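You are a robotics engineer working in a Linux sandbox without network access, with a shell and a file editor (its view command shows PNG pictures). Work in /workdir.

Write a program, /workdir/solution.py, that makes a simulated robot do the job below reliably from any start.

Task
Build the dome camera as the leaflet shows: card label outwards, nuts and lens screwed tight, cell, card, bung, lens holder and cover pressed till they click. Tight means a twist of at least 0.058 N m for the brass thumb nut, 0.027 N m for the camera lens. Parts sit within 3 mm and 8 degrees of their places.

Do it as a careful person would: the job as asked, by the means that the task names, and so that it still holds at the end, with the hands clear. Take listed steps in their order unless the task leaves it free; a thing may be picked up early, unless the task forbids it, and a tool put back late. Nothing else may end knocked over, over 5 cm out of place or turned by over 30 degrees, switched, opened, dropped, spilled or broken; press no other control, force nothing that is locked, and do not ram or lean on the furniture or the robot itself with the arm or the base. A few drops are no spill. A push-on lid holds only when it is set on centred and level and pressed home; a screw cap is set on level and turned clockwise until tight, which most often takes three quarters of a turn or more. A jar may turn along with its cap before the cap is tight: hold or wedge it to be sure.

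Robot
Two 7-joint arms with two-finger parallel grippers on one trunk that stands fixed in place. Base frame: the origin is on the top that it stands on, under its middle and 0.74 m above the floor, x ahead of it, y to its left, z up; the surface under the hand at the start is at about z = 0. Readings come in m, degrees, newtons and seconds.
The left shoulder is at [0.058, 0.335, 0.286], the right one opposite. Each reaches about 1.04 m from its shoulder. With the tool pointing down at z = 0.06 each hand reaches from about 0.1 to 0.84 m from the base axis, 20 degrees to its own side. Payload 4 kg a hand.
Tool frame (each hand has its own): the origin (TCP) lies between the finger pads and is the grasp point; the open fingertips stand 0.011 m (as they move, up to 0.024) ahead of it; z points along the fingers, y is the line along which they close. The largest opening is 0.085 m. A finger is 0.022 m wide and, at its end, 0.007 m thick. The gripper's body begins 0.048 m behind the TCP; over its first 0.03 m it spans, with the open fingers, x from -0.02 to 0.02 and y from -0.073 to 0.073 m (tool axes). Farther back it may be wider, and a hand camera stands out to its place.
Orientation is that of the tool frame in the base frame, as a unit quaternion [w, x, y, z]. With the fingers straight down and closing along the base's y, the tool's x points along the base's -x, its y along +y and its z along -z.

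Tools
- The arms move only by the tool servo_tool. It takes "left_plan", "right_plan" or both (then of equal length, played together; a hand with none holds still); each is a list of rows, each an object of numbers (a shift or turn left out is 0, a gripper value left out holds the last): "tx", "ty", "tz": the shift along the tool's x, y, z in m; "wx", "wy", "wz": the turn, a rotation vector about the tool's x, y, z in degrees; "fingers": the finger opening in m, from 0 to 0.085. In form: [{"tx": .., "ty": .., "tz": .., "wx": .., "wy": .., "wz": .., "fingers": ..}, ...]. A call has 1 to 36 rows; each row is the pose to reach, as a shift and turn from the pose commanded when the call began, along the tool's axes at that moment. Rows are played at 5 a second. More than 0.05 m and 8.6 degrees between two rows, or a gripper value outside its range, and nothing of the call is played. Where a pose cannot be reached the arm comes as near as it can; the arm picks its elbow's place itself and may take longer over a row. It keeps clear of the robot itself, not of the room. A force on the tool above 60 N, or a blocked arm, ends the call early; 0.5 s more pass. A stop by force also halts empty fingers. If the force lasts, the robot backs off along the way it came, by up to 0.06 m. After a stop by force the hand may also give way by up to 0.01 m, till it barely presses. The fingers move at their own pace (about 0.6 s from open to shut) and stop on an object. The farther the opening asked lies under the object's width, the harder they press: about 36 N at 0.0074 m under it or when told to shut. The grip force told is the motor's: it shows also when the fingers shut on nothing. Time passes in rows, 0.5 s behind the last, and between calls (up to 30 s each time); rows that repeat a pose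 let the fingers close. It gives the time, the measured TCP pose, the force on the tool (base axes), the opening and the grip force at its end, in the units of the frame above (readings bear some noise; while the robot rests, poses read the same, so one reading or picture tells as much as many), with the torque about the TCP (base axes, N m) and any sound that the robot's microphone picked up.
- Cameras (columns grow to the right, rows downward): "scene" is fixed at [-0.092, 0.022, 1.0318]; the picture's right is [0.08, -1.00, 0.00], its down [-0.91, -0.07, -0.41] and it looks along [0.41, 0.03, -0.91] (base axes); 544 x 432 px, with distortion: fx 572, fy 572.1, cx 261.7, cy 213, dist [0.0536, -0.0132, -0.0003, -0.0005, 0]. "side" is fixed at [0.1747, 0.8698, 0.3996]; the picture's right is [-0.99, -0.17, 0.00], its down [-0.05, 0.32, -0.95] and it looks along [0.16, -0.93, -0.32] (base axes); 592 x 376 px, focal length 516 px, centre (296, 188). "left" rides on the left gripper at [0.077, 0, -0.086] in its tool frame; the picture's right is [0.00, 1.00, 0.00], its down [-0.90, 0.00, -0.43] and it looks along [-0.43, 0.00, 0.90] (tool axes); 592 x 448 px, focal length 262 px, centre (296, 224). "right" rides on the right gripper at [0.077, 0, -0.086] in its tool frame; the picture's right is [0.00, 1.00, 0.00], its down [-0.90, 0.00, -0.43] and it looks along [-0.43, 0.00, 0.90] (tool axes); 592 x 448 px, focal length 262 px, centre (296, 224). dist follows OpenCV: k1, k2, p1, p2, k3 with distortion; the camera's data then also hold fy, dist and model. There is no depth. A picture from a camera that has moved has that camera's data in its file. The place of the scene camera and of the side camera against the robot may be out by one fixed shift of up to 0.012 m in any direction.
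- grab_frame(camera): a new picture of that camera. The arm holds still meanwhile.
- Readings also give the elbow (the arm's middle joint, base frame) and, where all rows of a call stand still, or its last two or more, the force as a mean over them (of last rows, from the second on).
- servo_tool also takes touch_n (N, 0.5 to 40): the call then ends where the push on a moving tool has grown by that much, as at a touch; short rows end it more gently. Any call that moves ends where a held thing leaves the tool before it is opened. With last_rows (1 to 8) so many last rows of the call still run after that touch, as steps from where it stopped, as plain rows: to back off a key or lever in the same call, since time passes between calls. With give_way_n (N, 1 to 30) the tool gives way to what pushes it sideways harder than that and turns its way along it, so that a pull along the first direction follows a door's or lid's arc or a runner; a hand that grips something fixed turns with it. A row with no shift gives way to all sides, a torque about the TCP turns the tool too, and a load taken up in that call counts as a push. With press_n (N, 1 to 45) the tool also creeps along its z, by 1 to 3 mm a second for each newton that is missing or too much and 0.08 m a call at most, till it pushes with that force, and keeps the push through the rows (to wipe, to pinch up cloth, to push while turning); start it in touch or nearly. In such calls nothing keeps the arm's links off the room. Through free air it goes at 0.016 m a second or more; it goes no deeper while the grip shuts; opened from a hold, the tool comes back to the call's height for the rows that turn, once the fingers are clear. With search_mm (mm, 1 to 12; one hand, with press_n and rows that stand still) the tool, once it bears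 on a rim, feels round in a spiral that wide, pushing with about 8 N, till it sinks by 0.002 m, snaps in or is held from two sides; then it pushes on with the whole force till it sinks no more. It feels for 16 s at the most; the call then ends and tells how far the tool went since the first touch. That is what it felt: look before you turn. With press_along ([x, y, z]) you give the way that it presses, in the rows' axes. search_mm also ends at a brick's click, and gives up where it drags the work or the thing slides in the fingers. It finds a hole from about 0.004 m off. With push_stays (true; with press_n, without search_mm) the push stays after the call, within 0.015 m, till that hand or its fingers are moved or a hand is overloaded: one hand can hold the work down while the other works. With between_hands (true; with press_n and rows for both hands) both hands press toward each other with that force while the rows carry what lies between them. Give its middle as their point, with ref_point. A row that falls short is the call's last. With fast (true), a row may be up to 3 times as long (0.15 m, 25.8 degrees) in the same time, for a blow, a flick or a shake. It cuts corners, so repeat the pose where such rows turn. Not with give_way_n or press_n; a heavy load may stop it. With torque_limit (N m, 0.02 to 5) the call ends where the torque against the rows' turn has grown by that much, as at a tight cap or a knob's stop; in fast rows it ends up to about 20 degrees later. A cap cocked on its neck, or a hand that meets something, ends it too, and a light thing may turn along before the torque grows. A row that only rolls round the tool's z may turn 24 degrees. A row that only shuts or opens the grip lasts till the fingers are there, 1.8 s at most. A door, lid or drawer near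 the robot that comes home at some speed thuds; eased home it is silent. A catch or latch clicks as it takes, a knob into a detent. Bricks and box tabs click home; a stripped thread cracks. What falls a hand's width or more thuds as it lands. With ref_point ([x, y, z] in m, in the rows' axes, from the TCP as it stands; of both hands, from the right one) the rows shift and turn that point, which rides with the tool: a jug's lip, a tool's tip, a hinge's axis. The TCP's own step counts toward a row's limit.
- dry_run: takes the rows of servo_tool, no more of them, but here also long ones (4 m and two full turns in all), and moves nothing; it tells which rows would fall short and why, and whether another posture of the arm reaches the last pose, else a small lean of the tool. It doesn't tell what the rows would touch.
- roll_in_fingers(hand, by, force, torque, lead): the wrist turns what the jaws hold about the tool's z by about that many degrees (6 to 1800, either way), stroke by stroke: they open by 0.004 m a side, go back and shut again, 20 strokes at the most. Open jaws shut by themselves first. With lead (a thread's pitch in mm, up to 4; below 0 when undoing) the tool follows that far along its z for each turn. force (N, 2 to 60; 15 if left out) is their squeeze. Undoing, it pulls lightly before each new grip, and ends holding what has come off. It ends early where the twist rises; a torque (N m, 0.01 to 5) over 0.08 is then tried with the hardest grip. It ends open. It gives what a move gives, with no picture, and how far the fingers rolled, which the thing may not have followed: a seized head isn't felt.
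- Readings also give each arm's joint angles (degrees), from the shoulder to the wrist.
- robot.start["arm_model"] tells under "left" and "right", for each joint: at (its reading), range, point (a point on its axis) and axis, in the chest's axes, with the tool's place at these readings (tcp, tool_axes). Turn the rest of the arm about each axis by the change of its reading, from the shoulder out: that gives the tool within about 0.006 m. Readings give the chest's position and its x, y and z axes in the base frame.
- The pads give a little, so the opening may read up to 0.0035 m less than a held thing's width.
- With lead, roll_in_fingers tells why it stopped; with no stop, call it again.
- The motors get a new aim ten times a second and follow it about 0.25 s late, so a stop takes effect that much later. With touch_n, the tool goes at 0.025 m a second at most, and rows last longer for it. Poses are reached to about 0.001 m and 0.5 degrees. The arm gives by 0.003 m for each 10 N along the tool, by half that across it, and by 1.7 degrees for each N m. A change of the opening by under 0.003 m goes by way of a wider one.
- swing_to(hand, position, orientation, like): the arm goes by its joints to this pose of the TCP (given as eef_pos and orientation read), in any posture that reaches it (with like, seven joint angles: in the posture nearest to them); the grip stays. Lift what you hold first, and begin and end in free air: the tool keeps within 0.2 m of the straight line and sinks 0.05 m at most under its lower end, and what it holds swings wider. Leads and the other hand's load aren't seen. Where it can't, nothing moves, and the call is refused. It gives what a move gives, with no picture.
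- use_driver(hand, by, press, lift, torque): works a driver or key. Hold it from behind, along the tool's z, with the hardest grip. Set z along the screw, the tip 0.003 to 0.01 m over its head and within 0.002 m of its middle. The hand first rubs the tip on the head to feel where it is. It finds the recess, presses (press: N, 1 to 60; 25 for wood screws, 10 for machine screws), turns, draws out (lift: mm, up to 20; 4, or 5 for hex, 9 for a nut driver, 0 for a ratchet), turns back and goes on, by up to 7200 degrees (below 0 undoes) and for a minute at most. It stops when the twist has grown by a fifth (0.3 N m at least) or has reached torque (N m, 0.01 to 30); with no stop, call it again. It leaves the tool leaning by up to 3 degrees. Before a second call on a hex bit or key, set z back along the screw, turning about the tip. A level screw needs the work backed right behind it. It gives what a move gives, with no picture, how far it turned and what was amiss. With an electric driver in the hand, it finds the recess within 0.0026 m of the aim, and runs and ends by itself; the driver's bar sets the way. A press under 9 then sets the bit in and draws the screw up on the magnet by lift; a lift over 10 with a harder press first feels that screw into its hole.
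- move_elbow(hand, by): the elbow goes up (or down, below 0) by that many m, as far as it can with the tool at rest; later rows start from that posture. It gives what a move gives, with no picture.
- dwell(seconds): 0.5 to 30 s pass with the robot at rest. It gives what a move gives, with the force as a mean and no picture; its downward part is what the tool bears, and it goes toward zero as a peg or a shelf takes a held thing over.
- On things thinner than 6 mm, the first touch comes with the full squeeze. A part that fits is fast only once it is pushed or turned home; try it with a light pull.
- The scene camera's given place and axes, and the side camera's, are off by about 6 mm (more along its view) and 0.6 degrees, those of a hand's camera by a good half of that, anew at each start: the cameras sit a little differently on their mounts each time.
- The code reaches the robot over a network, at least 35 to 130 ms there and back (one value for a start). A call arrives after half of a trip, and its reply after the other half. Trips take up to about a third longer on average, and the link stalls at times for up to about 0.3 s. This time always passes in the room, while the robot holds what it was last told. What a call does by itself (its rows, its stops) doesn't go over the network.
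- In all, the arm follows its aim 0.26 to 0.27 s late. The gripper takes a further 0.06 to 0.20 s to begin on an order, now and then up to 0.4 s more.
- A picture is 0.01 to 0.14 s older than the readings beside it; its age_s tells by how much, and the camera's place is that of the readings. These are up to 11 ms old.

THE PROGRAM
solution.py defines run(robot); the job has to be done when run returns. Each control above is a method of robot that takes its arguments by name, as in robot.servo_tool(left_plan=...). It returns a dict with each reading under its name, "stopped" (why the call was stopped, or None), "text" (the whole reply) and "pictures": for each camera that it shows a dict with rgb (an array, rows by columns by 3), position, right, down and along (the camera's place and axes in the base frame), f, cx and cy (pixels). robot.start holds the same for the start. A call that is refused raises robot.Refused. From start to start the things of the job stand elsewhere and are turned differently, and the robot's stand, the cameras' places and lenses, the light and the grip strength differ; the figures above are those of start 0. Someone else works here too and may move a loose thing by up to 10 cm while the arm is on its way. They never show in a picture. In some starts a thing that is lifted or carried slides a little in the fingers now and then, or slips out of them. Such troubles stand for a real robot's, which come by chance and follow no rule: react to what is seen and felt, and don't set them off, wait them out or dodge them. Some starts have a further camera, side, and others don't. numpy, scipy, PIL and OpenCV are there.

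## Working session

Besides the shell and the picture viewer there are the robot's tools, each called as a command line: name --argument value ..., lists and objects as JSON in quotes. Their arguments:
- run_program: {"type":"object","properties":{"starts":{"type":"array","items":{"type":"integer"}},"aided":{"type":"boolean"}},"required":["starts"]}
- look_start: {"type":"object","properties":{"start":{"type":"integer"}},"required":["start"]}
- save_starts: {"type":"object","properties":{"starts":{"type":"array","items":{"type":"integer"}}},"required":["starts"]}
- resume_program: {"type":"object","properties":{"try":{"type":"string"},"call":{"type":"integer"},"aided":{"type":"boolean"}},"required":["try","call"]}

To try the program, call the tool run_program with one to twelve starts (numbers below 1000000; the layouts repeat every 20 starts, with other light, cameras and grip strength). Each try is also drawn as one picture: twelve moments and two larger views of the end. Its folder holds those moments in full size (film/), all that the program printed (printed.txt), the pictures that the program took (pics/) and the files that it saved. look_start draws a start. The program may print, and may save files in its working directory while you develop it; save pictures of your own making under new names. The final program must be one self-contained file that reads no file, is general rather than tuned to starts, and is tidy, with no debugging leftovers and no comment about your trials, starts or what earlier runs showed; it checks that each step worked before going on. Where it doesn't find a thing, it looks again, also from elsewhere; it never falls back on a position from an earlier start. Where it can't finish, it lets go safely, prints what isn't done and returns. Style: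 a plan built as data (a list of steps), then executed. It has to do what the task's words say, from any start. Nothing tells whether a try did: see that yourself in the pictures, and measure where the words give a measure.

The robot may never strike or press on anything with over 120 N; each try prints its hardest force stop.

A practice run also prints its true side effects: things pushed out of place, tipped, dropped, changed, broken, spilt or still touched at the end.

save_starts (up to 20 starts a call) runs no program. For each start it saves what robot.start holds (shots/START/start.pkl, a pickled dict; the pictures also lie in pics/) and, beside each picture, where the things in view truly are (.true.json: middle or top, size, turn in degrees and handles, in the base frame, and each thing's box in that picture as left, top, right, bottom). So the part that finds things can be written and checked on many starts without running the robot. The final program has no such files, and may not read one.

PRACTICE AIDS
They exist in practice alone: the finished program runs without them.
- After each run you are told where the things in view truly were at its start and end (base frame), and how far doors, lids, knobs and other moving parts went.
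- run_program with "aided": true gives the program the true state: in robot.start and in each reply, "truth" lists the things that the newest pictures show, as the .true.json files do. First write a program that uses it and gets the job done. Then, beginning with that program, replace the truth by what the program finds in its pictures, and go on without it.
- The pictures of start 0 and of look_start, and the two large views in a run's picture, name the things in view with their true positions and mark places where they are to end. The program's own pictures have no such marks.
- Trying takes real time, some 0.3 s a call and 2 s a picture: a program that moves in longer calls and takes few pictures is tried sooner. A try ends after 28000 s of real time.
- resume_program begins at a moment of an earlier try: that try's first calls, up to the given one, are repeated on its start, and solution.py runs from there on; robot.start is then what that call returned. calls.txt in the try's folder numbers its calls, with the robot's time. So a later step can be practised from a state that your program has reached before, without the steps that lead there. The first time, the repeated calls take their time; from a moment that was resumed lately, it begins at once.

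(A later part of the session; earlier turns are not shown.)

```bash
cd /workdir && cat src/e_bench* src/f_find*
```

```text
# ---------------------------------------------------------------- the work place

TABLE = block((-900, 900), (-900, 900), (-50, 0))
MAT = block((-115, 185), (-380, 380), (0, MAT_Z / MM))
WALLS = [block((-600, 600), (-900, -610), (0, 1500)), block((395, 900), (-900, 900), (0, 1500))]
LEAFLET = [block((0, 100), ys, zs).moved(Pose(mm(206, 0, 5), turn(Y * 30)))
           for ys, zs in (((-205, 208), (0, 35)), ((-225, 228), (35, 310)))]
STANDS = ([post(0, 0, 66, (8, 14)), block((62, 84), (-20, 20), (8, 18)), post(8, -200, 10, (8, 20)), post(-65, 305, 10, (8, 20)),
           post(10, -135, 8, (8, 24)), block((-69, -61), (235, 265), (8, 20))]
          + [block((66, 78), (-10, 10), (8, 16)).moved(Pose(np.zeros(3), turn(Z * yaw))) for yaw in (45, 135, 225, 315)]
          + [block((-5, 35), (y - 20, y + 20), (8, 17)) for y in (165, 265)])
HOMES = {CARD: (-65, 250, 8.3), BLUE_BOARD: (15, 165, 17.3), GREEN_BOARD: (15, 265, 17.3), RING: (10, -135, 17.3)}
CAMERA_AT = mm(77, 0, -86)
CAMERA_AXES = np.array([[0, 1, 0], [-0.903, 0, -0.43], [-0.43, 0, 0.903]]).T


class Bench:
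    """What is known of the work place. The kit's mat, its stands and the room are placed from the base as first seen."""

    def __init__(self):
        self.mat = self.base = None
        self.loose, self.fitted, self.fixtures = [], [], []

    def set_base(self, pose):
        self.mat, self.base = Pose(pose.at), Pose(pose.at)
        self.fixtures = self.on_mat([TABLE, MAT] + LEAFLET + WALLS + STANDS)

    def on_mat(self, solids):
        return [solid.moved(self.mat) for solid in solids] if self.mat else []

    def built(self):
        """The base and the parts fitted to it, whose poses are kept in the base's frame."""
        pieces = BASE.pieces + [solid for part in self.fitted for solid in part.solids()]
        return [piece.moved(self.base) for piece in pieces] if self.base else []

    def assembly(self):
        pieces = [solid for part in self.fitted for solid in part.solids() if solid.paint]
        return Part(Kind("assembly", BASE.pieces + pieces), self.base)

    def everything(self, but=None):
        return TRUNK + self.fixtures + self.built() + [solid for part in self.loose if part is not but for solid in part.solids()]

    def floors(self, point):
        """The heights on which a small part near that point may rest, the one right under it first."""
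        columns = point * [1, 1, 0] + np.r_[[np.zeros(3)], circle(4) * 0.007]
        tops = [(solid.bounds[1][2], solid) for solid in self.fixtures + self.built() if min(solid.half[:2]) > 0.016]
        heights = [max(top for top, solid in tops + [(0, TABLE)]
                       if top < 0.05 and solid.distance((column + Z * (top - 1e-4))[None])[0] < 0) for column in columns]
        return list(dict.fromkeys(np.round(heights, 4)))

    def missing(self):
        kinds = [part.kind for part in self.loose + self.fitted]
        return [kind for kind in KIT if kinds.count(kind) < kind.count]

    def occupants(self, part):
        """The loose parts that are believed to be where this one is."""
        return [other for other in self.loose
                if np.linalg.norm(other.middle - part.middle) < 0.7 * (other.kind.radius + part.kind.radius)]

    def note(self, part):
        """Takes in a loose part. It ousts what was believed in its place, and a doubtful one too many of its kind."""
        self.loose = [other for other in self.loose if other not in self.occupants(part)] + [part]
        alike = sorted((other for other in self.loose if other.kind is part.kind and other is not part),
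                       key=lambda other: (other.checked, other.score))
        if alike and sum(other.kind is part.kind for other in self.loose + self.fitted) > part.kind.count:
            self.loose.remove(alike[0])


class Hand(Arm):
    """An arm with its camera."""

    def __init__(self, link, name, bench):
        super().__init__(link, name, bench.everything)
        self.bench, self.camera, self.width = bench, Camera(), 0.0

    def look(self, covers=()):
        """A picture, in which what lies behind the robot itself, the leaflet and those covers is masked."""
        self.rest()
        picture = self.link.call("grab_frame", camera=self.name)["pictures"][self.name]
        hiding = [solid.moved(self.pose) for solid in hand_blocks(self.opening)[:9]] + self.body()[:14] + self.other.body()
        return View(dict(picture, position=self.pose.place(CAMERA_AT)), self.camera, hiding + TRUNK + list(covers))

    @property
    def foot(self):
        """The height of the held part's foot."""
        return (self.pose @ self.load.pose).at[2]

    def holds(self):
        return self.load is not None and abs(self.opening - self.width) < min(0.003, self.width / 2)

    def can_reach(self, pose, opening, onward=(), but=None):
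        """Whether the arm has a posture for the pose and the onward path while the other arm is parked."""
        solids = self.bench.everything(but) + self.other.parked_body()
        return self.posture_for(pose, solids, self.shape(opening), onward, 1.75 * ROOM) is not None

    def effort(self, pose):
        """About how many seconds it takes this hand to get there."""
        unparking = 8 * (self.other.pose.at[2] < PARK_Z - 0.05)
        roll = abs(wrap(pose.yaw - heading(pose.at - self.shoulder) - 180))
        folding = max(0, 0.3 - flat_distance(pose.backed(0.31).at, self.shoulder))
        return (unparking + np.linalg.norm(pose.at - self.aim.at) * 5 + abs(wrap(pose.yaw - self.aim.yaw)) / 40
                + max(0, roll - 120) / 10 + 80 * folding)

    def go(self, pose, fingers=None, onward=()):
        self.other.park()
        self.travel(pose, fingers, onward)


def aimed(point, distance, yaw, lean=0):
    """The tool pose that has the point in the middle of the hand's picture."""
    axes = tool_axes(yaw, lean)
    return Pose(point - axes @ (CAMERA_AXES[:, 2] * distance + CAMERA_AT), axes)


def in_frame(pose, points):
    """Which points a picture from that tool pose would show well."""
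    local = (pose @ Pose(CAMERA_AT, CAMERA_AXES)).local(points)
    across, down = (local[:, :2] / np.maximum(local[:, 2:], 0.01)).T
    clear = (down < 0.1) | ((np.abs(across) < 0.25) & (down < 0.55))
    return (np.abs(across) < 1) & (down > -0.75) & clear & (np.linalg.norm(local, axis=1) < SIGHT - 0.03)


# ---------------------------------------------------------------- finding the parts

FAINT, LIKELY, PLAIN, SURE = 0.1, 0.15, 0.27, 0.45


class Finder:
    """Looks for the base and the parts, and keeps the bench's knowledge of them true."""

    def __init__(self, hands, bench):
        self.hands, self.bench, self.rounds = hands, bench, 0

    def survey(self):
        """Finds the base and then all the parts. Those that the kit holds in stands are expected there."""
        self.find_base()
        self.bench.loose = [Part(kind, self.bench.mat @ Pose(mm(*home))) for kind, home in HOMES.items()]
        self.search()

    def find_base(self):
        views = []
        for x, y in ((0.33, 0.2), (0.42, 0.14), (0.28, 0.3)):
            for hand in sorted(self.hands, key=lambda hand: -hand.pose.at[1] * hand.side):
                hand.travel(Pose(np.array([x, y * hand.side, 0.27]), tool_axes(0)), WIDE)
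                views.append(hand.look())
            base = find_base(views[-2:])
            if base.score > 0.12 and self.calibrate(base):
                return
        raise Trouble("the base is not to be seen")

    def calibrate(self, base):
        """Looks at the base from all round with each hand. That tells how the cameras sit, and the base's true place."""
        self.bench.set_base(base.pose)
        found = []
        for hand in self.hands:
            hand.splay = np.degrees(np.arcsin(np.clip((base.pose.at[1] * hand.side + 0.065) / 0.28, 0, 0.85)))
        for hand in self.hands:
            views = []
            for yaw, lean in ((0, 0), (60, 25), (90, -25), (180, 0), (135, 25)):
                with suppress(Trouble):
                    hand.go(aimed(base.pose.at + Z * 0.02, 0.19, yaw * hand.side, lean))
                    views.append(hand.look())
            found.append(calibrate(views, hand.camera, base) if len(views) > 2 else Part(BASE, base.pose))
        self.bench.set_base(Pose(np.mean([part.pose.at for part in found], axis=0)))
        return min(part.score for part in found) > 0.35

    def follow_base(self, hand, covering=()):
        """The base has some play in its nest, so it is fitted anew to a close picture. Gives that picture."""
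        view = hand.look([solid.moved(hand.pose) for solid in hand.load.solids()] if hand.load else [])
        assembly = best_shift([view], self.bench.assembly(), spots(0.004, 0.001), covering)
        assembly = rated([view], align([view], assembly, (1, 1, 0, 0, 0, 0.7), covering=covering), covering)
        if assembly.score > LIKELY:
            self.bench.base = assembly.pose
        return view

    def shift_of(self, part, view):
        """How far the part truly is from its noted place, in a picture from right above it."""
        if part.kind in (CARD, COVER):
            return np.zeros(3)
        seen = rated([view], align([view], best_shift([view], part, spots(0.003, 0.0005)), (1, 1, 0, 0, 0, 0)))
        if seen.score < FAINT:
            raise Trouble("it is no longer there")
        return seen.pose.at - part.pose.at

    def confirm(self, hand, fitted):
        """Checks by sight that a part just let go sits at its place on the base. If not, it counts as loose again."""
        bench = self.bench
        views = [self.follow_base(hand, Part(fitted.kind, bench.base @ fitted.pose).solids())]
        part = Part(fitted.kind, bench.base @ fitted.pose)
        for _ in range(2):
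            seen = best_shift(views, part, np.outer(np.arange(-1, 22, 0.5) * MM, Z), bench.built())
            if seen.score > FAINT and seen.pose.at[2] < part.pose.at[2] + 0.0025:
                return
            views = self.close_views(part)
        bench.note(seen)
        raise Trouble("it is not seen in its place")

    def scout(self, centre, radius):
        """Pictures that together show the ground within the radius of the centre."""
        bench = self.bench
        cells = bench.mat.at + np.array(list(product(np.arange(-0.34, 0.28, 0.02), np.arange(-0.48, 0.49, 0.02), [0.012])))
        tall = bench.on_mat(LEAFLET) + TRUNK + [hand.column for hand in self.hands]
        cells = cells[(cells[:, 0] > 0) & (flat_distance(cells, centre) < radius)
                      & np.all([solid.distance(cells) > 0.01 for solid in tall], axis=0)]
        aims = bench.mat.at + np.array(list(product(np.arange(-0.25, 0.2, 0.07), np.arange(-0.4, 0.41, 0.08), [0.012])))
        twist, self.rounds = 17 * self.rounds, self.rounds + 1
        poses = [aimed(aim, 0.24, yaw + twist) for aim in aims[flat_distance(aims, centre) < radius + 0.1]
                 for yaw in range(0, 360, 45)]
        options = list(product(self.hands, poses))
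        framed = np.array([in_frame(pose, cells) for _, pose in options]).reshape(len(options), len(cells))
        wanted, views = np.ones(len(cells)), []
        while len(views) < 24 and len(cells) and (framed @ wanted).max() > min(2.5, 0.03 * len(cells)):
            gains = framed @ wanted / np.array([12 + hand.effort(pose) for hand, pose in options])
            for index in np.argsort(-gains)[:np.count_nonzero(gains > 0.3 * gains.max())]:
                (hand, pose), expected = options[index], framed[index].copy()
                framed[index] = False
                with suppress(Trouble):
                    if hand.can_reach(pose, WIDE):
                        hand.go(pose, WIDE)
                        views.append(hand.look(bench.on_mat(LEAFLET)))
                        wanted *= np.where(self.bares(views[-1], cells), 0.01, np.where(expected, 0.5, 1))
                        break
        return views

    def bares(self, view, points):
        """Which points the picture shows, and not behind the cover."""
        covers = [solid for part in self.bench.loose if part.kind is COVER for solid in part.solids()]
        rays = np.linspace(points, view.pose.at, 24)[:12].reshape(-1, 3)
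        hidden = np.any([(solid.distance(rays) < 0).reshape(12, -1) for solid in covers] + [np.zeros((12, len(points)))], axis=(0, 1))
        return view.shows(points) & ~hidden

    def guesses(self, views, kinds, odd):
        """The best fit of each kind to each thing that stands out in the pictures, the best first."""
        bench, found = self.bench, []
        known = [solid for part in bench.loose if part.checked or part.kind not in SCATTERED for solid in part.solids()]
        for kind in kinds:
            scale, height = (1, 0.012) if kind.radius < 0.02 else (3, MAT_Z + 0.7 * kind.height)
            points = []
            for point in np.vstack([view.blobs(scale, height) for view in views] + [np.empty((0, 3))]):
                if all(flat_distance(point, other) > 0.008 for other in points) and clearance(known, point[None]) > 0.002:
                    points.append(point)
            for point in points:
                near = sorted((view for view in views if view.shows(point[None])[0]),
                              key=lambda view: np.linalg.norm(view.pose.at - point))[:2]
                if near:
                    floor = bench.floors(point)[0]
                    found.append(fit(near, [resting(kind, axes, point, floor) for axes in stances(kind, odd)], 0.014 + 0.1 * kind.radius))
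        placed = [bench.base.place(part.middle) for part in bench.fitted if part.kind in kinds]
        return sorted((part for part in found if part.score > LIKELY
                       and all(np.linalg.norm(part.middle - middle) > 0.008 for middle in placed)), key=lambda part: -part.score)

    def search(self, around=None):
        """Looks till every part of the kit is accounted for: near that point first, then everywhere, then once more."""
        bench = self.bench
        for centre, radius in [(around, 0.125), (around, 0.19)] * (around is not None) + [(bench.mat.at, 1)] * 2:
            views, doubted = self.scout(centre, radius), []
            for large, odd in ((True, False), (False, False), (False, True)):
                kinds = [kind for kind in bench.missing() if (kind.radius > 0.02) == large]
                for guess in self.guesses(views, kinds, odd):
                    rivals = bench.occupants(guess)
                    if guess.kind not in bench.missing() or any(rival.checked or rival.kind is guess.kind for rival in rivals):
                        continue
                    if guess.score > SURE and not (odd or rivals):
                        bench.note(guess)
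                    elif guess.score > max([PLAIN * (not odd)] + [0.7 * rival.score for rival in rivals]):
                        tried = [other for other in doubted if other.kind is guess.kind]
                        if len(tried) < 6 and all(flat_distance(other.middle, guess.middle) > 0.015 for other in tried):
                            doubted.append(guess)
                            self.inspect(guess)
            if not bench.missing():
                return

    def close_views(self, part):
        """Two pictures of the part from different sides."""
        point, views = part.middle, []
        distances = np.array([0.16, 0.21, 0.27]) + part.kind.height * (part.kind is COVER)
        options = [(hand, aimed(point, distance, yaw, lean), 4 * rank + abs(lean) / 8) for hand in self.hands
                   for rank, distance in enumerate(distances) for yaw in range(0, 360, 30) for lean in (0, 20, -25, -45)]
        solids = [solid for solid in self.bench.everything() if solid.distance(point[None])[0] > 0.002 and solid.bounds[1][2] > 0.03]
        solids = [solid for solid in solids if not any(np.allclose(solid.pose.at, own.pose.at) for own in part.solids())]

        def cost(option):
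            hand, pose, penalty = option
            apart = min([90] + [angle_between(pose.place(CAMERA_AT) - point, view.pose.at - point) for view in views])
            return hand.effort(pose) + penalty + max(0, 35 - apart)

        for _ in range(2):
            options.sort(key=cost)
            while options:
                hand, pose, _ = options.pop(0)
                ray = np.linspace(point, pose.place(CAMERA_AT), 30)[3:]
                with suppress(Trouble):
                    if clearance(solids, ray, below=0) > 0.005 and hand.can_reach(pose, WIDE):
                        hand.go(pose, WIDE)
                        views.append(hand.look())
                        break
        if not views:
            raise Trouble(f"no hand gets a look at the {part.kind.name}")
        return views

    def identify(self, views, guess):
        """The kind and the stance that fit best to close pictures of a guess."""
        point = guess.middle

        def best_of(kind, odd):
            poses = [resting(kind, axes, point, floor) for floor in self.bench.floors(point) for axes in stances(kind, odd)]
            return fit(views, poses + [guess] * (kind is guess.kind), 0.007)

        if guess.kind in SCATTERED:
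            part = best(best_of(kind, False) for kind in SCATTERED)
            part = best([part] + [best_of(kind, True) for kind in {guess.kind, part.kind}])
        else:
            part = fit(views, [guess], 0.004)
            part = part if part.score > LIKELY else best([best_of(guess.kind, False), best_of(guess.kind, True)])
        free = rated(views, align(views, part, (1.5, 1.5, 1.5, 6, 6, 3)))
        if free.merit > part.merit + 0.03 and free.pose.tilt > 7 and angle_between(free.pose.axes[:, 2], part.pose.axes[:, 2]) > 4:
            part = free
        return self.right_way(views, part, guess) if part.kind in SCATTERED and 45 < part.pose.tilt < 135 else part

    def right_way(self, views, part, guess):
        """Decides which end of a lying part is its top. In doubt it is as it was, or away from the mat off which it fell."""
        offset = part.middle - self.bench.on_mat([MAT])[0].pose.at
        outward = unit(offset - np.clip(offset, -MAT.half, MAT.half)) * [1, 1, 0]
        expected = 2 * guess.pose.axes[:, 2] * guess.checked + Z + 0.5 * outward

        def likelihood(option):
            marks = rate(views, Part(GROOVES, option.pose), covering=option.solids()) if part.kind is CAPSULE else rate(views, option)
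            return marks[0] + 0.04 * np.sign(option.pose.axes[:, 2] @ expected)

        return max(part, part.reversed(), key=likelihood)

    def inspect(self, guess):
        """Takes a close look at a guess and notes what truly is there. Gives that part, or None."""
        bench = self.bench
        part = self.identify(self.close_views(guess), guess)
        bench.loose = [other for other in bench.loose if other not in bench.occupants(guess)]
        if part.score < (PLAIN if part.kind in SCATTERED else LIKELY):
            return None
        part.checked = True
        bench.note(part)
        return part

    def locate(self, kind):
        """A loose part of that kind, just seen from close by."""
        bench = self.bench
        for _ in range(6):
            parts = sorted((part for part in bench.loose if part.kind is kind), key=lambda part: (part.pose.tilt > 10, -part.score))
            if not parts:
                self.search()
                if not any(part.kind is kind for part in bench.loose):
                    break
                continue
            part = self.inspect(parts[0])
            if part and part.kind is kind:
                return part
            self.search(parts[0].middle)
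        raise Trouble(f"the {kind.name} is not to be found")
```

```bash
cd /workdir && cat src/g_plan* src/h_build*
```

```text
# ---------------------------------------------------------------- choosing a grasp

APPROACH, LIFT = 0.06, 0.02


@dataclass
class Grip:
    """How a kind of part is held.

    In mm: its width between the pads, the band of its height on which they can bear, and the fingertips' height over
    its foot. In degrees: the turn after which it fits its place again, and the yaws and leans that the hand may take.
    """
    width: float
    band: tuple
    tips: float
    symmetry: int = 15
    yaws: tuple = (0,)
    leans: tuple = (0,)

    def opening(self, spare=0):
        return min(WIDE, (self.width + spare) * MM)

    @property
    def spins(self):
        return [Pose(np.zeros(3), turn(Z * yaw)) for yaw in range(0, 360, self.symmetry)]


GRIPS = {
    CELL: Grip(14, (0, 25), 14),
    CAPSULE: Grip(13, (0, 24), 12),
    BUNG: Grip(18.8, (9, 19), 11),
    CARD: Grip(2.1, (0, 32), 20, 360, (90, -90), (0, 10, -10, 20, -20, 30, -30)),
    BLUE_BOARD: Grip(56, (0, 1.6), -3, 360, (90, -90)),
    GREEN_BOARD: Grip(56, (0, 1.6), -3, 360, (90, -90)),
    SPACER: Grip(12, (0, 12), 4),
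    NUT: Grip(13.8, (0, 10), 5.3),
    HOLDER: Grip(20, (0, 10), 5.5, 90),
    RING: Grip(50, (0, 5), -1, 360, tuple(range(0, 360, 15))),
    LENS: Grip(20, (7, 20.5), 10),
    COLLAR: Grip(30.6, (0, 18), 6),
    COVER: Grip(53, (47, 65), 54),
}
TO_PICK, TO_RELEASE = 12, 3


def visit(pose):
    """The way down to a pose and off again."""
    lifted = pose.shifted(Z * LIFT)
    return [pose.backed(APPROACH / 2), pose, lifted, lifted.backed(APPROACH / 2), lifted.backed(APPROACH)]


def fingertips(*openings):
    """Points round the ends of the pads at these openings."""
    rim = mm(*[(x, 0, 0) for x in (-11, -4, 4, 11)], *product((-11, 11), [0], (-4, -8, -12, -16)))
    return np.vstack([rim + Y * side * (opening / 2 + thick) + Z * tip_reach(opening)
                      for opening, side, thick in product(openings, (1, -1), (0, 0.007))])


def plain_holds(kind):
    """The tool poses, in the part's frame, in which it can be fitted; each with a cost."""
    grip = GRIPS[kind]
    return [(abs(lean) / 4, Pose(Z * grip.tips * MM, tool_axes(yaw, lean)).backed(tip_reach(grip.opening())))
            for yaw, lean in product(grip.yaws, grip.leans)]


def slanted_holds(kind, pitch):
    """The tool poses at that pitch in the part's frame, each with the length (mm) over which the pads bear on the part."""
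    grip, axes = GRIPS[kind], tool_axes(0, pitch)
    line, tip = np.linspace(*grip.band, 21)[:, None] * Z * MM, tip_reach(grip.opening())
    for across, depth in product(np.arange(-13.5, 14, 1.5), np.arange(-3, 12, 1.0)):
        hold = Pose(line.mean(axis=0) - axes @ (mm(across, 0, -depth) + Z * tip), axes)
        x, _, z = hold.local(line).T
        bearing = np.ptp(grip.band) * np.mean((np.abs(x) < 0.010) & (z < tip - 0.001))
        if bearing >= 2:
            yield bearing, hold


@dataclass
class Move:
    """A way to carry a part: the tool's pose at the grasp, its pose in the part's frame, and the part's goal on the base."""
    hand: Hand
    part: Part
    grasp: Pose
    hold: Pose
    goal: Pose


class Planner:
    """Chooses the hand and the grasp for a part, and a new one after a grasp that went wrong."""

    def __init__(self, hands, bench):
        self.hands, self.bench, self.spoilt = hands, bench, []

    def ranked(self, hands, options, part, spare):
        """The options (cost, tool pose, details) that a hand can take without touching anything, the best first."""
        grip, barred = GRIPS[part.kind], set()
        solids = self.bench.everything(part) + [hand.column for hand in self.hands]
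        shape = np.vstack([hand_points(grip.opening()), hand_points(grip.opening(spare))])
        margins = np.clip((-0.02 - shape[:, 2]) * 0.15, 0, 0.008)
        queue = [(cost + hand.effort(pose) / 8 + self.doubt(hand, pose), index, False, hand, pose, details)
                 for index, (hand, (cost, pose, details)) in enumerate(product(hands, options))]
        heapify(queue)
        while queue:
            cost, index, measured, hand, pose, details = heappop(queue)
            place = (hand, *np.round(pose.at / 0.03), *np.round(pose.axes, 1).ravel())
            if place in barred:
                continue
            if not measured:
                gap = min(clearance(solids, pose.place(shape) + Z * rise, margins, below=0.0005) for rise in (0, LIFT))
                if gap > 0.0003:
                    heappush(queue, (cost + 10 * max(0, 1 - gap / 0.006) ** 2, index, True, hand, pose, details))
                continue
            if hand.can_reach(pose.backed(APPROACH), grip.opening(spare), visit(pose), part):
                yield hand, pose, details
            barred.add(place)

    def doubt(self, hand, pose):
        return 4 * sum(move.hand is hand and np.linalg.norm(move.grasp.at - pose.at) < 0.02
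                       and np.linalg.norm(rotvec_of(move.grasp.axes.T @ pose.axes)) < 35 for move in self.spoilt)

    def first_move(self, part, picks, goals_for):
        """The best of the picks (cost, tool pose, hold) for which a hand also gets to one of the goals for that hold."""
        hopeless = set()
        for hand, grasp, hold in self.ranked(self.hands, picks, part, TO_PICK):
            if (hand, id(hold)) not in hopeless:
                places = [(cost, self.bench.base @ goal @ hold, goal) for cost, goal in goals_for(hold)]
                places = [(cost + abs(wrap(pose.yaw - grasp.yaw)) / 120, pose, goal) for cost, pose, goal in places]
                for _, _, goal in self.ranked([hand], places, part, TO_RELEASE):
                    return Move(hand, part, grasp, hold, goal)
                hopeless.add((hand, id(hold)))
        return None

    def to_seat(self, part, seat):
        """A move that takes an upright part straight to its seat, or None."""
        spins = GRIPS[part.kind].spins
        picks = [(cost, part.pose @ spin @ hold, hold) for cost, hold in plain_holds(part.kind) for spin in spins]
        return self.first_move(part, picks * int(part.pose.tilt < 7), lambda hold: [(0, seat @ spin) for spin in spins])

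    def to_mat(self, part):
        """A move that stands the part up on a free spot of the mat, or else lays it down there; or None.

        A stubby part may be let go at a tilt, from which it rights itself.
        """
        kind, grip, picks, rests = part.kind, GRIPS[part.kind], [], {}
        tips = fingertips(grip.opening(TO_PICK), grip.opening())
        near = [solid for solid in self.bench.everything(part) if solid.distance(part.middle[None])[0] < kind.radius + 0.04]
        steady = 0.45 * np.degrees(np.arctan(kind.pieces[0].half[0] / (kind.height / 2)))
        tilts = [0] + [tilt for tilt in (10, -10, 20, -20, 90, -90) if part.pose.tilt > 45 and not steady < abs(tilt) < 90]
        for pitch in range(-180, 180, 10):
            fingers = tool_axes(0, pitch)[:, 2]
            spun = [pose for pose in (part.pose @ spin for spin in grip.spins) if pose.axes[2] @ fingers < -0.55 and abs(pose.axes[2, 1]) < 0.52]
            for tilt in [tilt for tilt in tilts if spun and -55 <= pitch - tilt <= 42]:
                up, holds = turn(Y * tilt)[2], []
                for bearing, hold in slanted_holds(kind, pitch):
                    drop = max(0, (kind.corners @ up).min() - (hold.place(tips) @ up).min() + 0.001)
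                    if drop < 0.0055:
                        holds.append((abs(tilt) ** 2 / 400 + abs(pitch - tilt) / 25 + drop / MM + 25 / bearing, hold))
                        rests[id(hold)] = hold, tilt, drop
                holds.sort(key=lambda option: option[0])
                points = np.reshape([hold.place(tips) for _, hold in holds], (-1, 3))
                for pose in spun:
                    gaps = np.min([solid.distance(pose.place(points)) for solid in near], axis=0).reshape(-1, len(tips))
                    slant = 12 * abs(pose.axes[2, 1]) + 4 * (1 + pose.axes[2] @ fingers)
                    picks += [(holds[i][0] + slant, pose @ holds[i][1], holds[i][1]) for i in np.flatnonzero(gaps.min(axis=1) > 0.001)[:6]]
        spots = self.free_spots(part)

        def goals_for(hold):
            _, tilt, drop = rests[id(hold)]
            return [(cost, self.bench.base.inverse() @ resting(kind, turn(Z * yaw) @ turn(Y * tilt), spot, MAT_Z + drop).pose)
                    for cost, spot in spots for yaw in range(0, 360, 30)]

        return self.first_move(part, picks, goals_for)

    def free_spots(self, part):
        """Places on the mat with room for a hand round the part, each with a cost that grows away from the base."""
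        bench = self.bench
        standing = [solid for solid in bench.everything(part) if solid.bounds[1][2] > MAT_Z + 0.002]
        grid = mm(*product(range(-80, 141, 30), range(-330, 331, 30), [12]))
        return [(10 * np.linalg.norm(offset), bench.mat.place(offset)) for offset in grid
                if clearance(standing, bench.mat.place(offset)[None], part.kind.radius + 0.028) > 0]


# ---------------------------------------------------------------- building

@dataclass
class Step:
    """A part goes to its seat on the base. Heights are those of its foot, in mm; at the mouth it first meets its socket.

    It is left lying, pressed till it clicks, or screwed on a thread of some pitch (mm) till the twist (N m) is reached.
    """
    kind: Kind
    place: tuple
    height: float
    mouth: float
    clicks: bool = False
    pitch: float = 0.0
    twist: float = 0.0

    @property
    def seat(self):
        return Pose(mm(*self.place, self.height))


class Builder:
    """Carries out the steps."""

    def __init__(self, robot):
        self.link, self.bench = Link(robot), Bench()
        self.hands = left, right = [Hand(self.link, name, self.bench) for name in ("left", "right")]
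        left.other, right.other = right, left
        self.finder, self.planner = Finder(self.hands, self.bench), Planner(self.hands, self.bench)

    def do(self, step):
        """Fits one part. A part that lies badly is first stood up on the mat; after a mishap it is looked for again."""
        for _ in range(12):
            part = self.finder.locate(step.kind)
            move = self.planner.to_seat(part, step.seat)
            direct, move = bool(move), move or self.planner.to_mat(part)
            if move is None:
                raise Trouble(f"no hand can take hold of the {step.kind.name}")
            try:
                self.pick(move)
                if direct:
                    return self.fit(move, step)
                self.set_down(move.hand, self.bench.base @ move.goal)
            except Trouble as trouble:
                print(f"Trying the {step.kind.name} again: {trouble}.")
                self.planner.spoilt.append(move)
                self.put_back(move)
        raise Trouble(f"the {step.kind.name} does not go into its place")

    def pick(self, move):
        hand, part, grip = move.hand, move.part, GRIPS[move.part.kind]
        opening = grip.opening(TO_PICK)
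        hand.go(move.grasp.backed(APPROACH), opening, visit(move.grasp))
        above = tip_reach(opening) + 0.006 - move.grasp.local(part.pose.place(part.kind.corners))[:, 2].min()
        hand.move(move.grasp.backed(above), opening)
        grasp = move.grasp.shifted(self.finder.shift_of(part, hand.look()))
        hand.settle(grasp.backed(above))
        hand.servo(between(hand.aim, grasp), touch_n=4)
        if np.linalg.norm(hand.pose.at - grasp.at) > 0.003:
            raise Trouble("the fingers met something")
        hand.settle(grasp)
        hand.grip(0)
        if abs(hand.opening - grip.opening()) > min(0.004, grip.opening() / 2):
            raise Trouble("it is not between the fingers")
        self.bench.loose.remove(part)
        hand.width = hand.opening
        hand.load = Part(part.kind, move.hold.inverse().shifted(hand.pose.local(grasp.at) * [1, 0, 1]))
        hand.servo(between(hand.aim, grasp.shifted(Z * LIFT)), touch_n=12)
        self.check_load(hand)
        if hand.pose.at[2] < grasp.at[2] + LIFT - 0.005:
            raise Trouble("it is stuck")
        hand.move(hand.aim.backed(APPROACH))

    def check_load(self, hand):
        if not hand.holds():
            raise Trouble("it slipped out of the fingers")

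    def bring(self, hand, goal, height):
        """Carries the held part till its foot is at that height over the goal."""
        last = goal @ hand.load.pose.inverse()
        hand.travel(last.shifted(Z * (height - goal.at[2])), onward=visit(last))
        self.check_load(hand)

    def lower(self, hand, goal, start):
        """Lowers the held part from that far above its goal till it bears on something."""
        last = goal @ hand.load.pose.inverse()
        hand.settle(last.shifted(Z * start), 0.0003)
        hand.servo([last.shifted(Z * rise) for rise in np.arange(start, -0.005, -0.002)[1:]], touch_n=3)
        self.check_load(hand)

    def press(self, hand, force, rows=8, **options):
        return hand.servo([hand.aim] * rows, press_n=force, press_along=(-hand.aim.axes[2]).tolist(), **options)

    def feel_in(self, hand, height, enough):
        """Feels for the socket unless the held part's foot is down to that height; it must at least get down enough."""
        for search in (3, 5):
            if hand.foot > (height if search == 3 else enough):
                self.press(hand, 6, 5, search_mm=search)
                self.check_load(hand)
        if hand.foot > enough:
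            raise Trouble("it does not find its socket")

    def release(self, hand, spare):
        """Takes the weight off, lets go and withdraws. Gives the part as it was left."""
        self.press(hand, 1, 6)
        part, hand.load = Part(hand.load.kind, hand.pose @ hand.load.pose, SURE, True), None
        hand.grip(GRIPS[part.kind].opening(spare))
        hand.move(hand.aim.backed(APPROACH))
        return part

    def set_down(self, hand, goal):
        """Sets the held part down on the mat, or where it came from."""
        self.bring(hand, goal, goal.at[2] + 0.04)
        self.lower(hand, goal, 0.02)
        if hand.load.kind in HOMES:
            self.feel_in(hand, goal.at[2] + 0.002, goal.at[2] + 0.004)
        self.bench.note(self.release(hand, TO_PICK))

    def put_back(self, move):
        """After a mishap: a part still held goes back to where it lay, and the hand comes clear."""
        hand = move.hand
        if hand.holds():
            with suppress(Trouble):
                hand.servo(between(hand.aim, hand.aim.shifted(Z * max(0.01, 0.085 - hand.foot))), touch_n=15)
                self.set_down(hand, move.grasp @ move.hold.inverse())
        if hand.holds():
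            hand.servo(between(hand.aim, hand.aim.shifted(-Z * hand.foot)), touch_n=3)
            self.bench.note(self.release(hand, TO_RELEASE))
            return
        if hand.load:
            below = (hand.pose @ hand.load.pose).at
            self.bench.note(resting(hand.load.kind, np.eye(3), below, self.bench.floors(below)[0]))
        hand.load = None
        if hand.pose.at[2] < EXITS[0][0] - 0.02:
            hand.grip(max(hand.opening, GRIPS[move.part.kind].opening(TO_RELEASE)))
            hand.move(hand.aim.backed(APPROACH))

    def fit(self, move, step):
        hand, bench = move.hand, self.bench
        top = max(solid.bounds[1][2] for solid in bench.built())
        self.bring(hand, bench.base @ move.goal, top + 0.012)
        self.finder.follow_base(hand)
        self.link.sounds.clear()
        self.lower(hand, bench.base @ move.goal, (step.mouth + 5 - step.height) * MM)
        if "snap" not in self.link.sounds:
            self.feel_in(hand, (step.height + 1.5) * MM, (step.mouth - 2) * MM)
        if step.clicks:
            self.click(hand, step)
        elif step.twist:
            self.screw(hand, step, move.goal)
        else:
            self.release(hand, TO_RELEASE)
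        part = Part(step.kind, move.goal)
        if not step.clicks:
            self.finder.confirm(hand, part)
        bench.fitted.append(part)

    def push_home(self, hand, forces):
        for force in forces:
            if "snap" not in self.link.sounds:
                self.press(hand, force)
        return "snap" in self.link.sounds

    def click(self, hand, step):
        """Presses the part till it clicks: in the grip, and if that fails with the shut fingertips."""
        home = self.push_home(hand, (8, 13, 18))
        part = self.release(hand, TO_RELEASE)
        if not home:
            top = Pose(part.pose.at * [1, 1, 0] + Z * (step.height * MM + step.kind.height), hand.aim.axes).backed(tip_reach(0))
            hand.move(top.shifted(Z * 0.02), 0)
            hand.servo(between(hand.aim, top), touch_n=3)
            home = self.push_home(hand, (15, 24, 34, 44))
            self.press(hand, 1, 6)
            hand.move(hand.aim.backed(APPROACH))
        if not home:
            self.bench.note(Part(step.kind, self.bench.base @ step.seat, SURE))
            raise Trouble("it does not click")

    def screw(self, hand, step, goal):
        """Turns the part on its thread till it is tight."""
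        self.press(hand, 2, 6)
        kind, upright, tight = hand.load.kind, hand.aim.axes, False
        for turns in (4, 2, 2, 2):
            reply = self.link.call("roll_in_fingers", hand=hand.name, by=360 * turns, force=20, torque=step.twist, lead=step.pitch)
            hand.aim = hand.pose
            tight = "twist" in (reply["stopped"] or "")
            if reply["stopped"]:
                break
        hand.load = None
        hand.grip(GRIPS[kind].opening(8))
        hand.move(hand.aim.backed(APPROACH))
        if not tight:
            self.bench.note(Part(kind, self.bench.base @ goal, SURE))
            raise Trouble("it does not come tight")

    def withdraw(self):
        for hand in self.hands:
            with suppress(Trouble):
                hand.park()


PLAN = [
    Step(CELL, (6, -45.3), 14, 24, clicks=True),
    Step(CAPSULE, (6, 45.3), 14, 23.5),
    Step(BUNG, (45.2, -22), 16.3, 23.5, clicks=True),
    Step(CARD, (-46.6, 0), 16, 29, clicks=True),
    Step(BLUE_BOARD, (0, 0), 20, 43),
    *(Step(SPACER, stud, 21.7, 43) for stud in STUDS),
    Step(GREEN_BOARD, (0, 0), 33.6, 43),
    *(Step(NUT, stud, 35.2, 43, pitch=0.8, twist=0.075) for stud in STUDS),
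    Step(HOLDER, (0, 0), 35.2, 39.2, clicks=True),
    Step(RING, (0, 0), 45.2, 55.2),
    Step(LENS, (0, 0), 48.2, 55.2, pitch=0.8, twist=0.04),
    Step(COLLAR, (0, 0), 50.2, 69.2),
    Step(COVER, (0, 0), 14, 24, clicks=True),
]


def run(robot):
    builder, remaining = Builder(robot), list(PLAN)
    try:
        builder.finder.survey()
        while remaining:
            builder.do(remaining[0])
            remaining.pop(0)
        print("The dome camera is built.")
    except Trouble as trouble:
        print(f"Stopped, because {trouble}. Not fitted: {', '.join(step.kind.name for step in remaining)}.")
    builder.withdraw()
```

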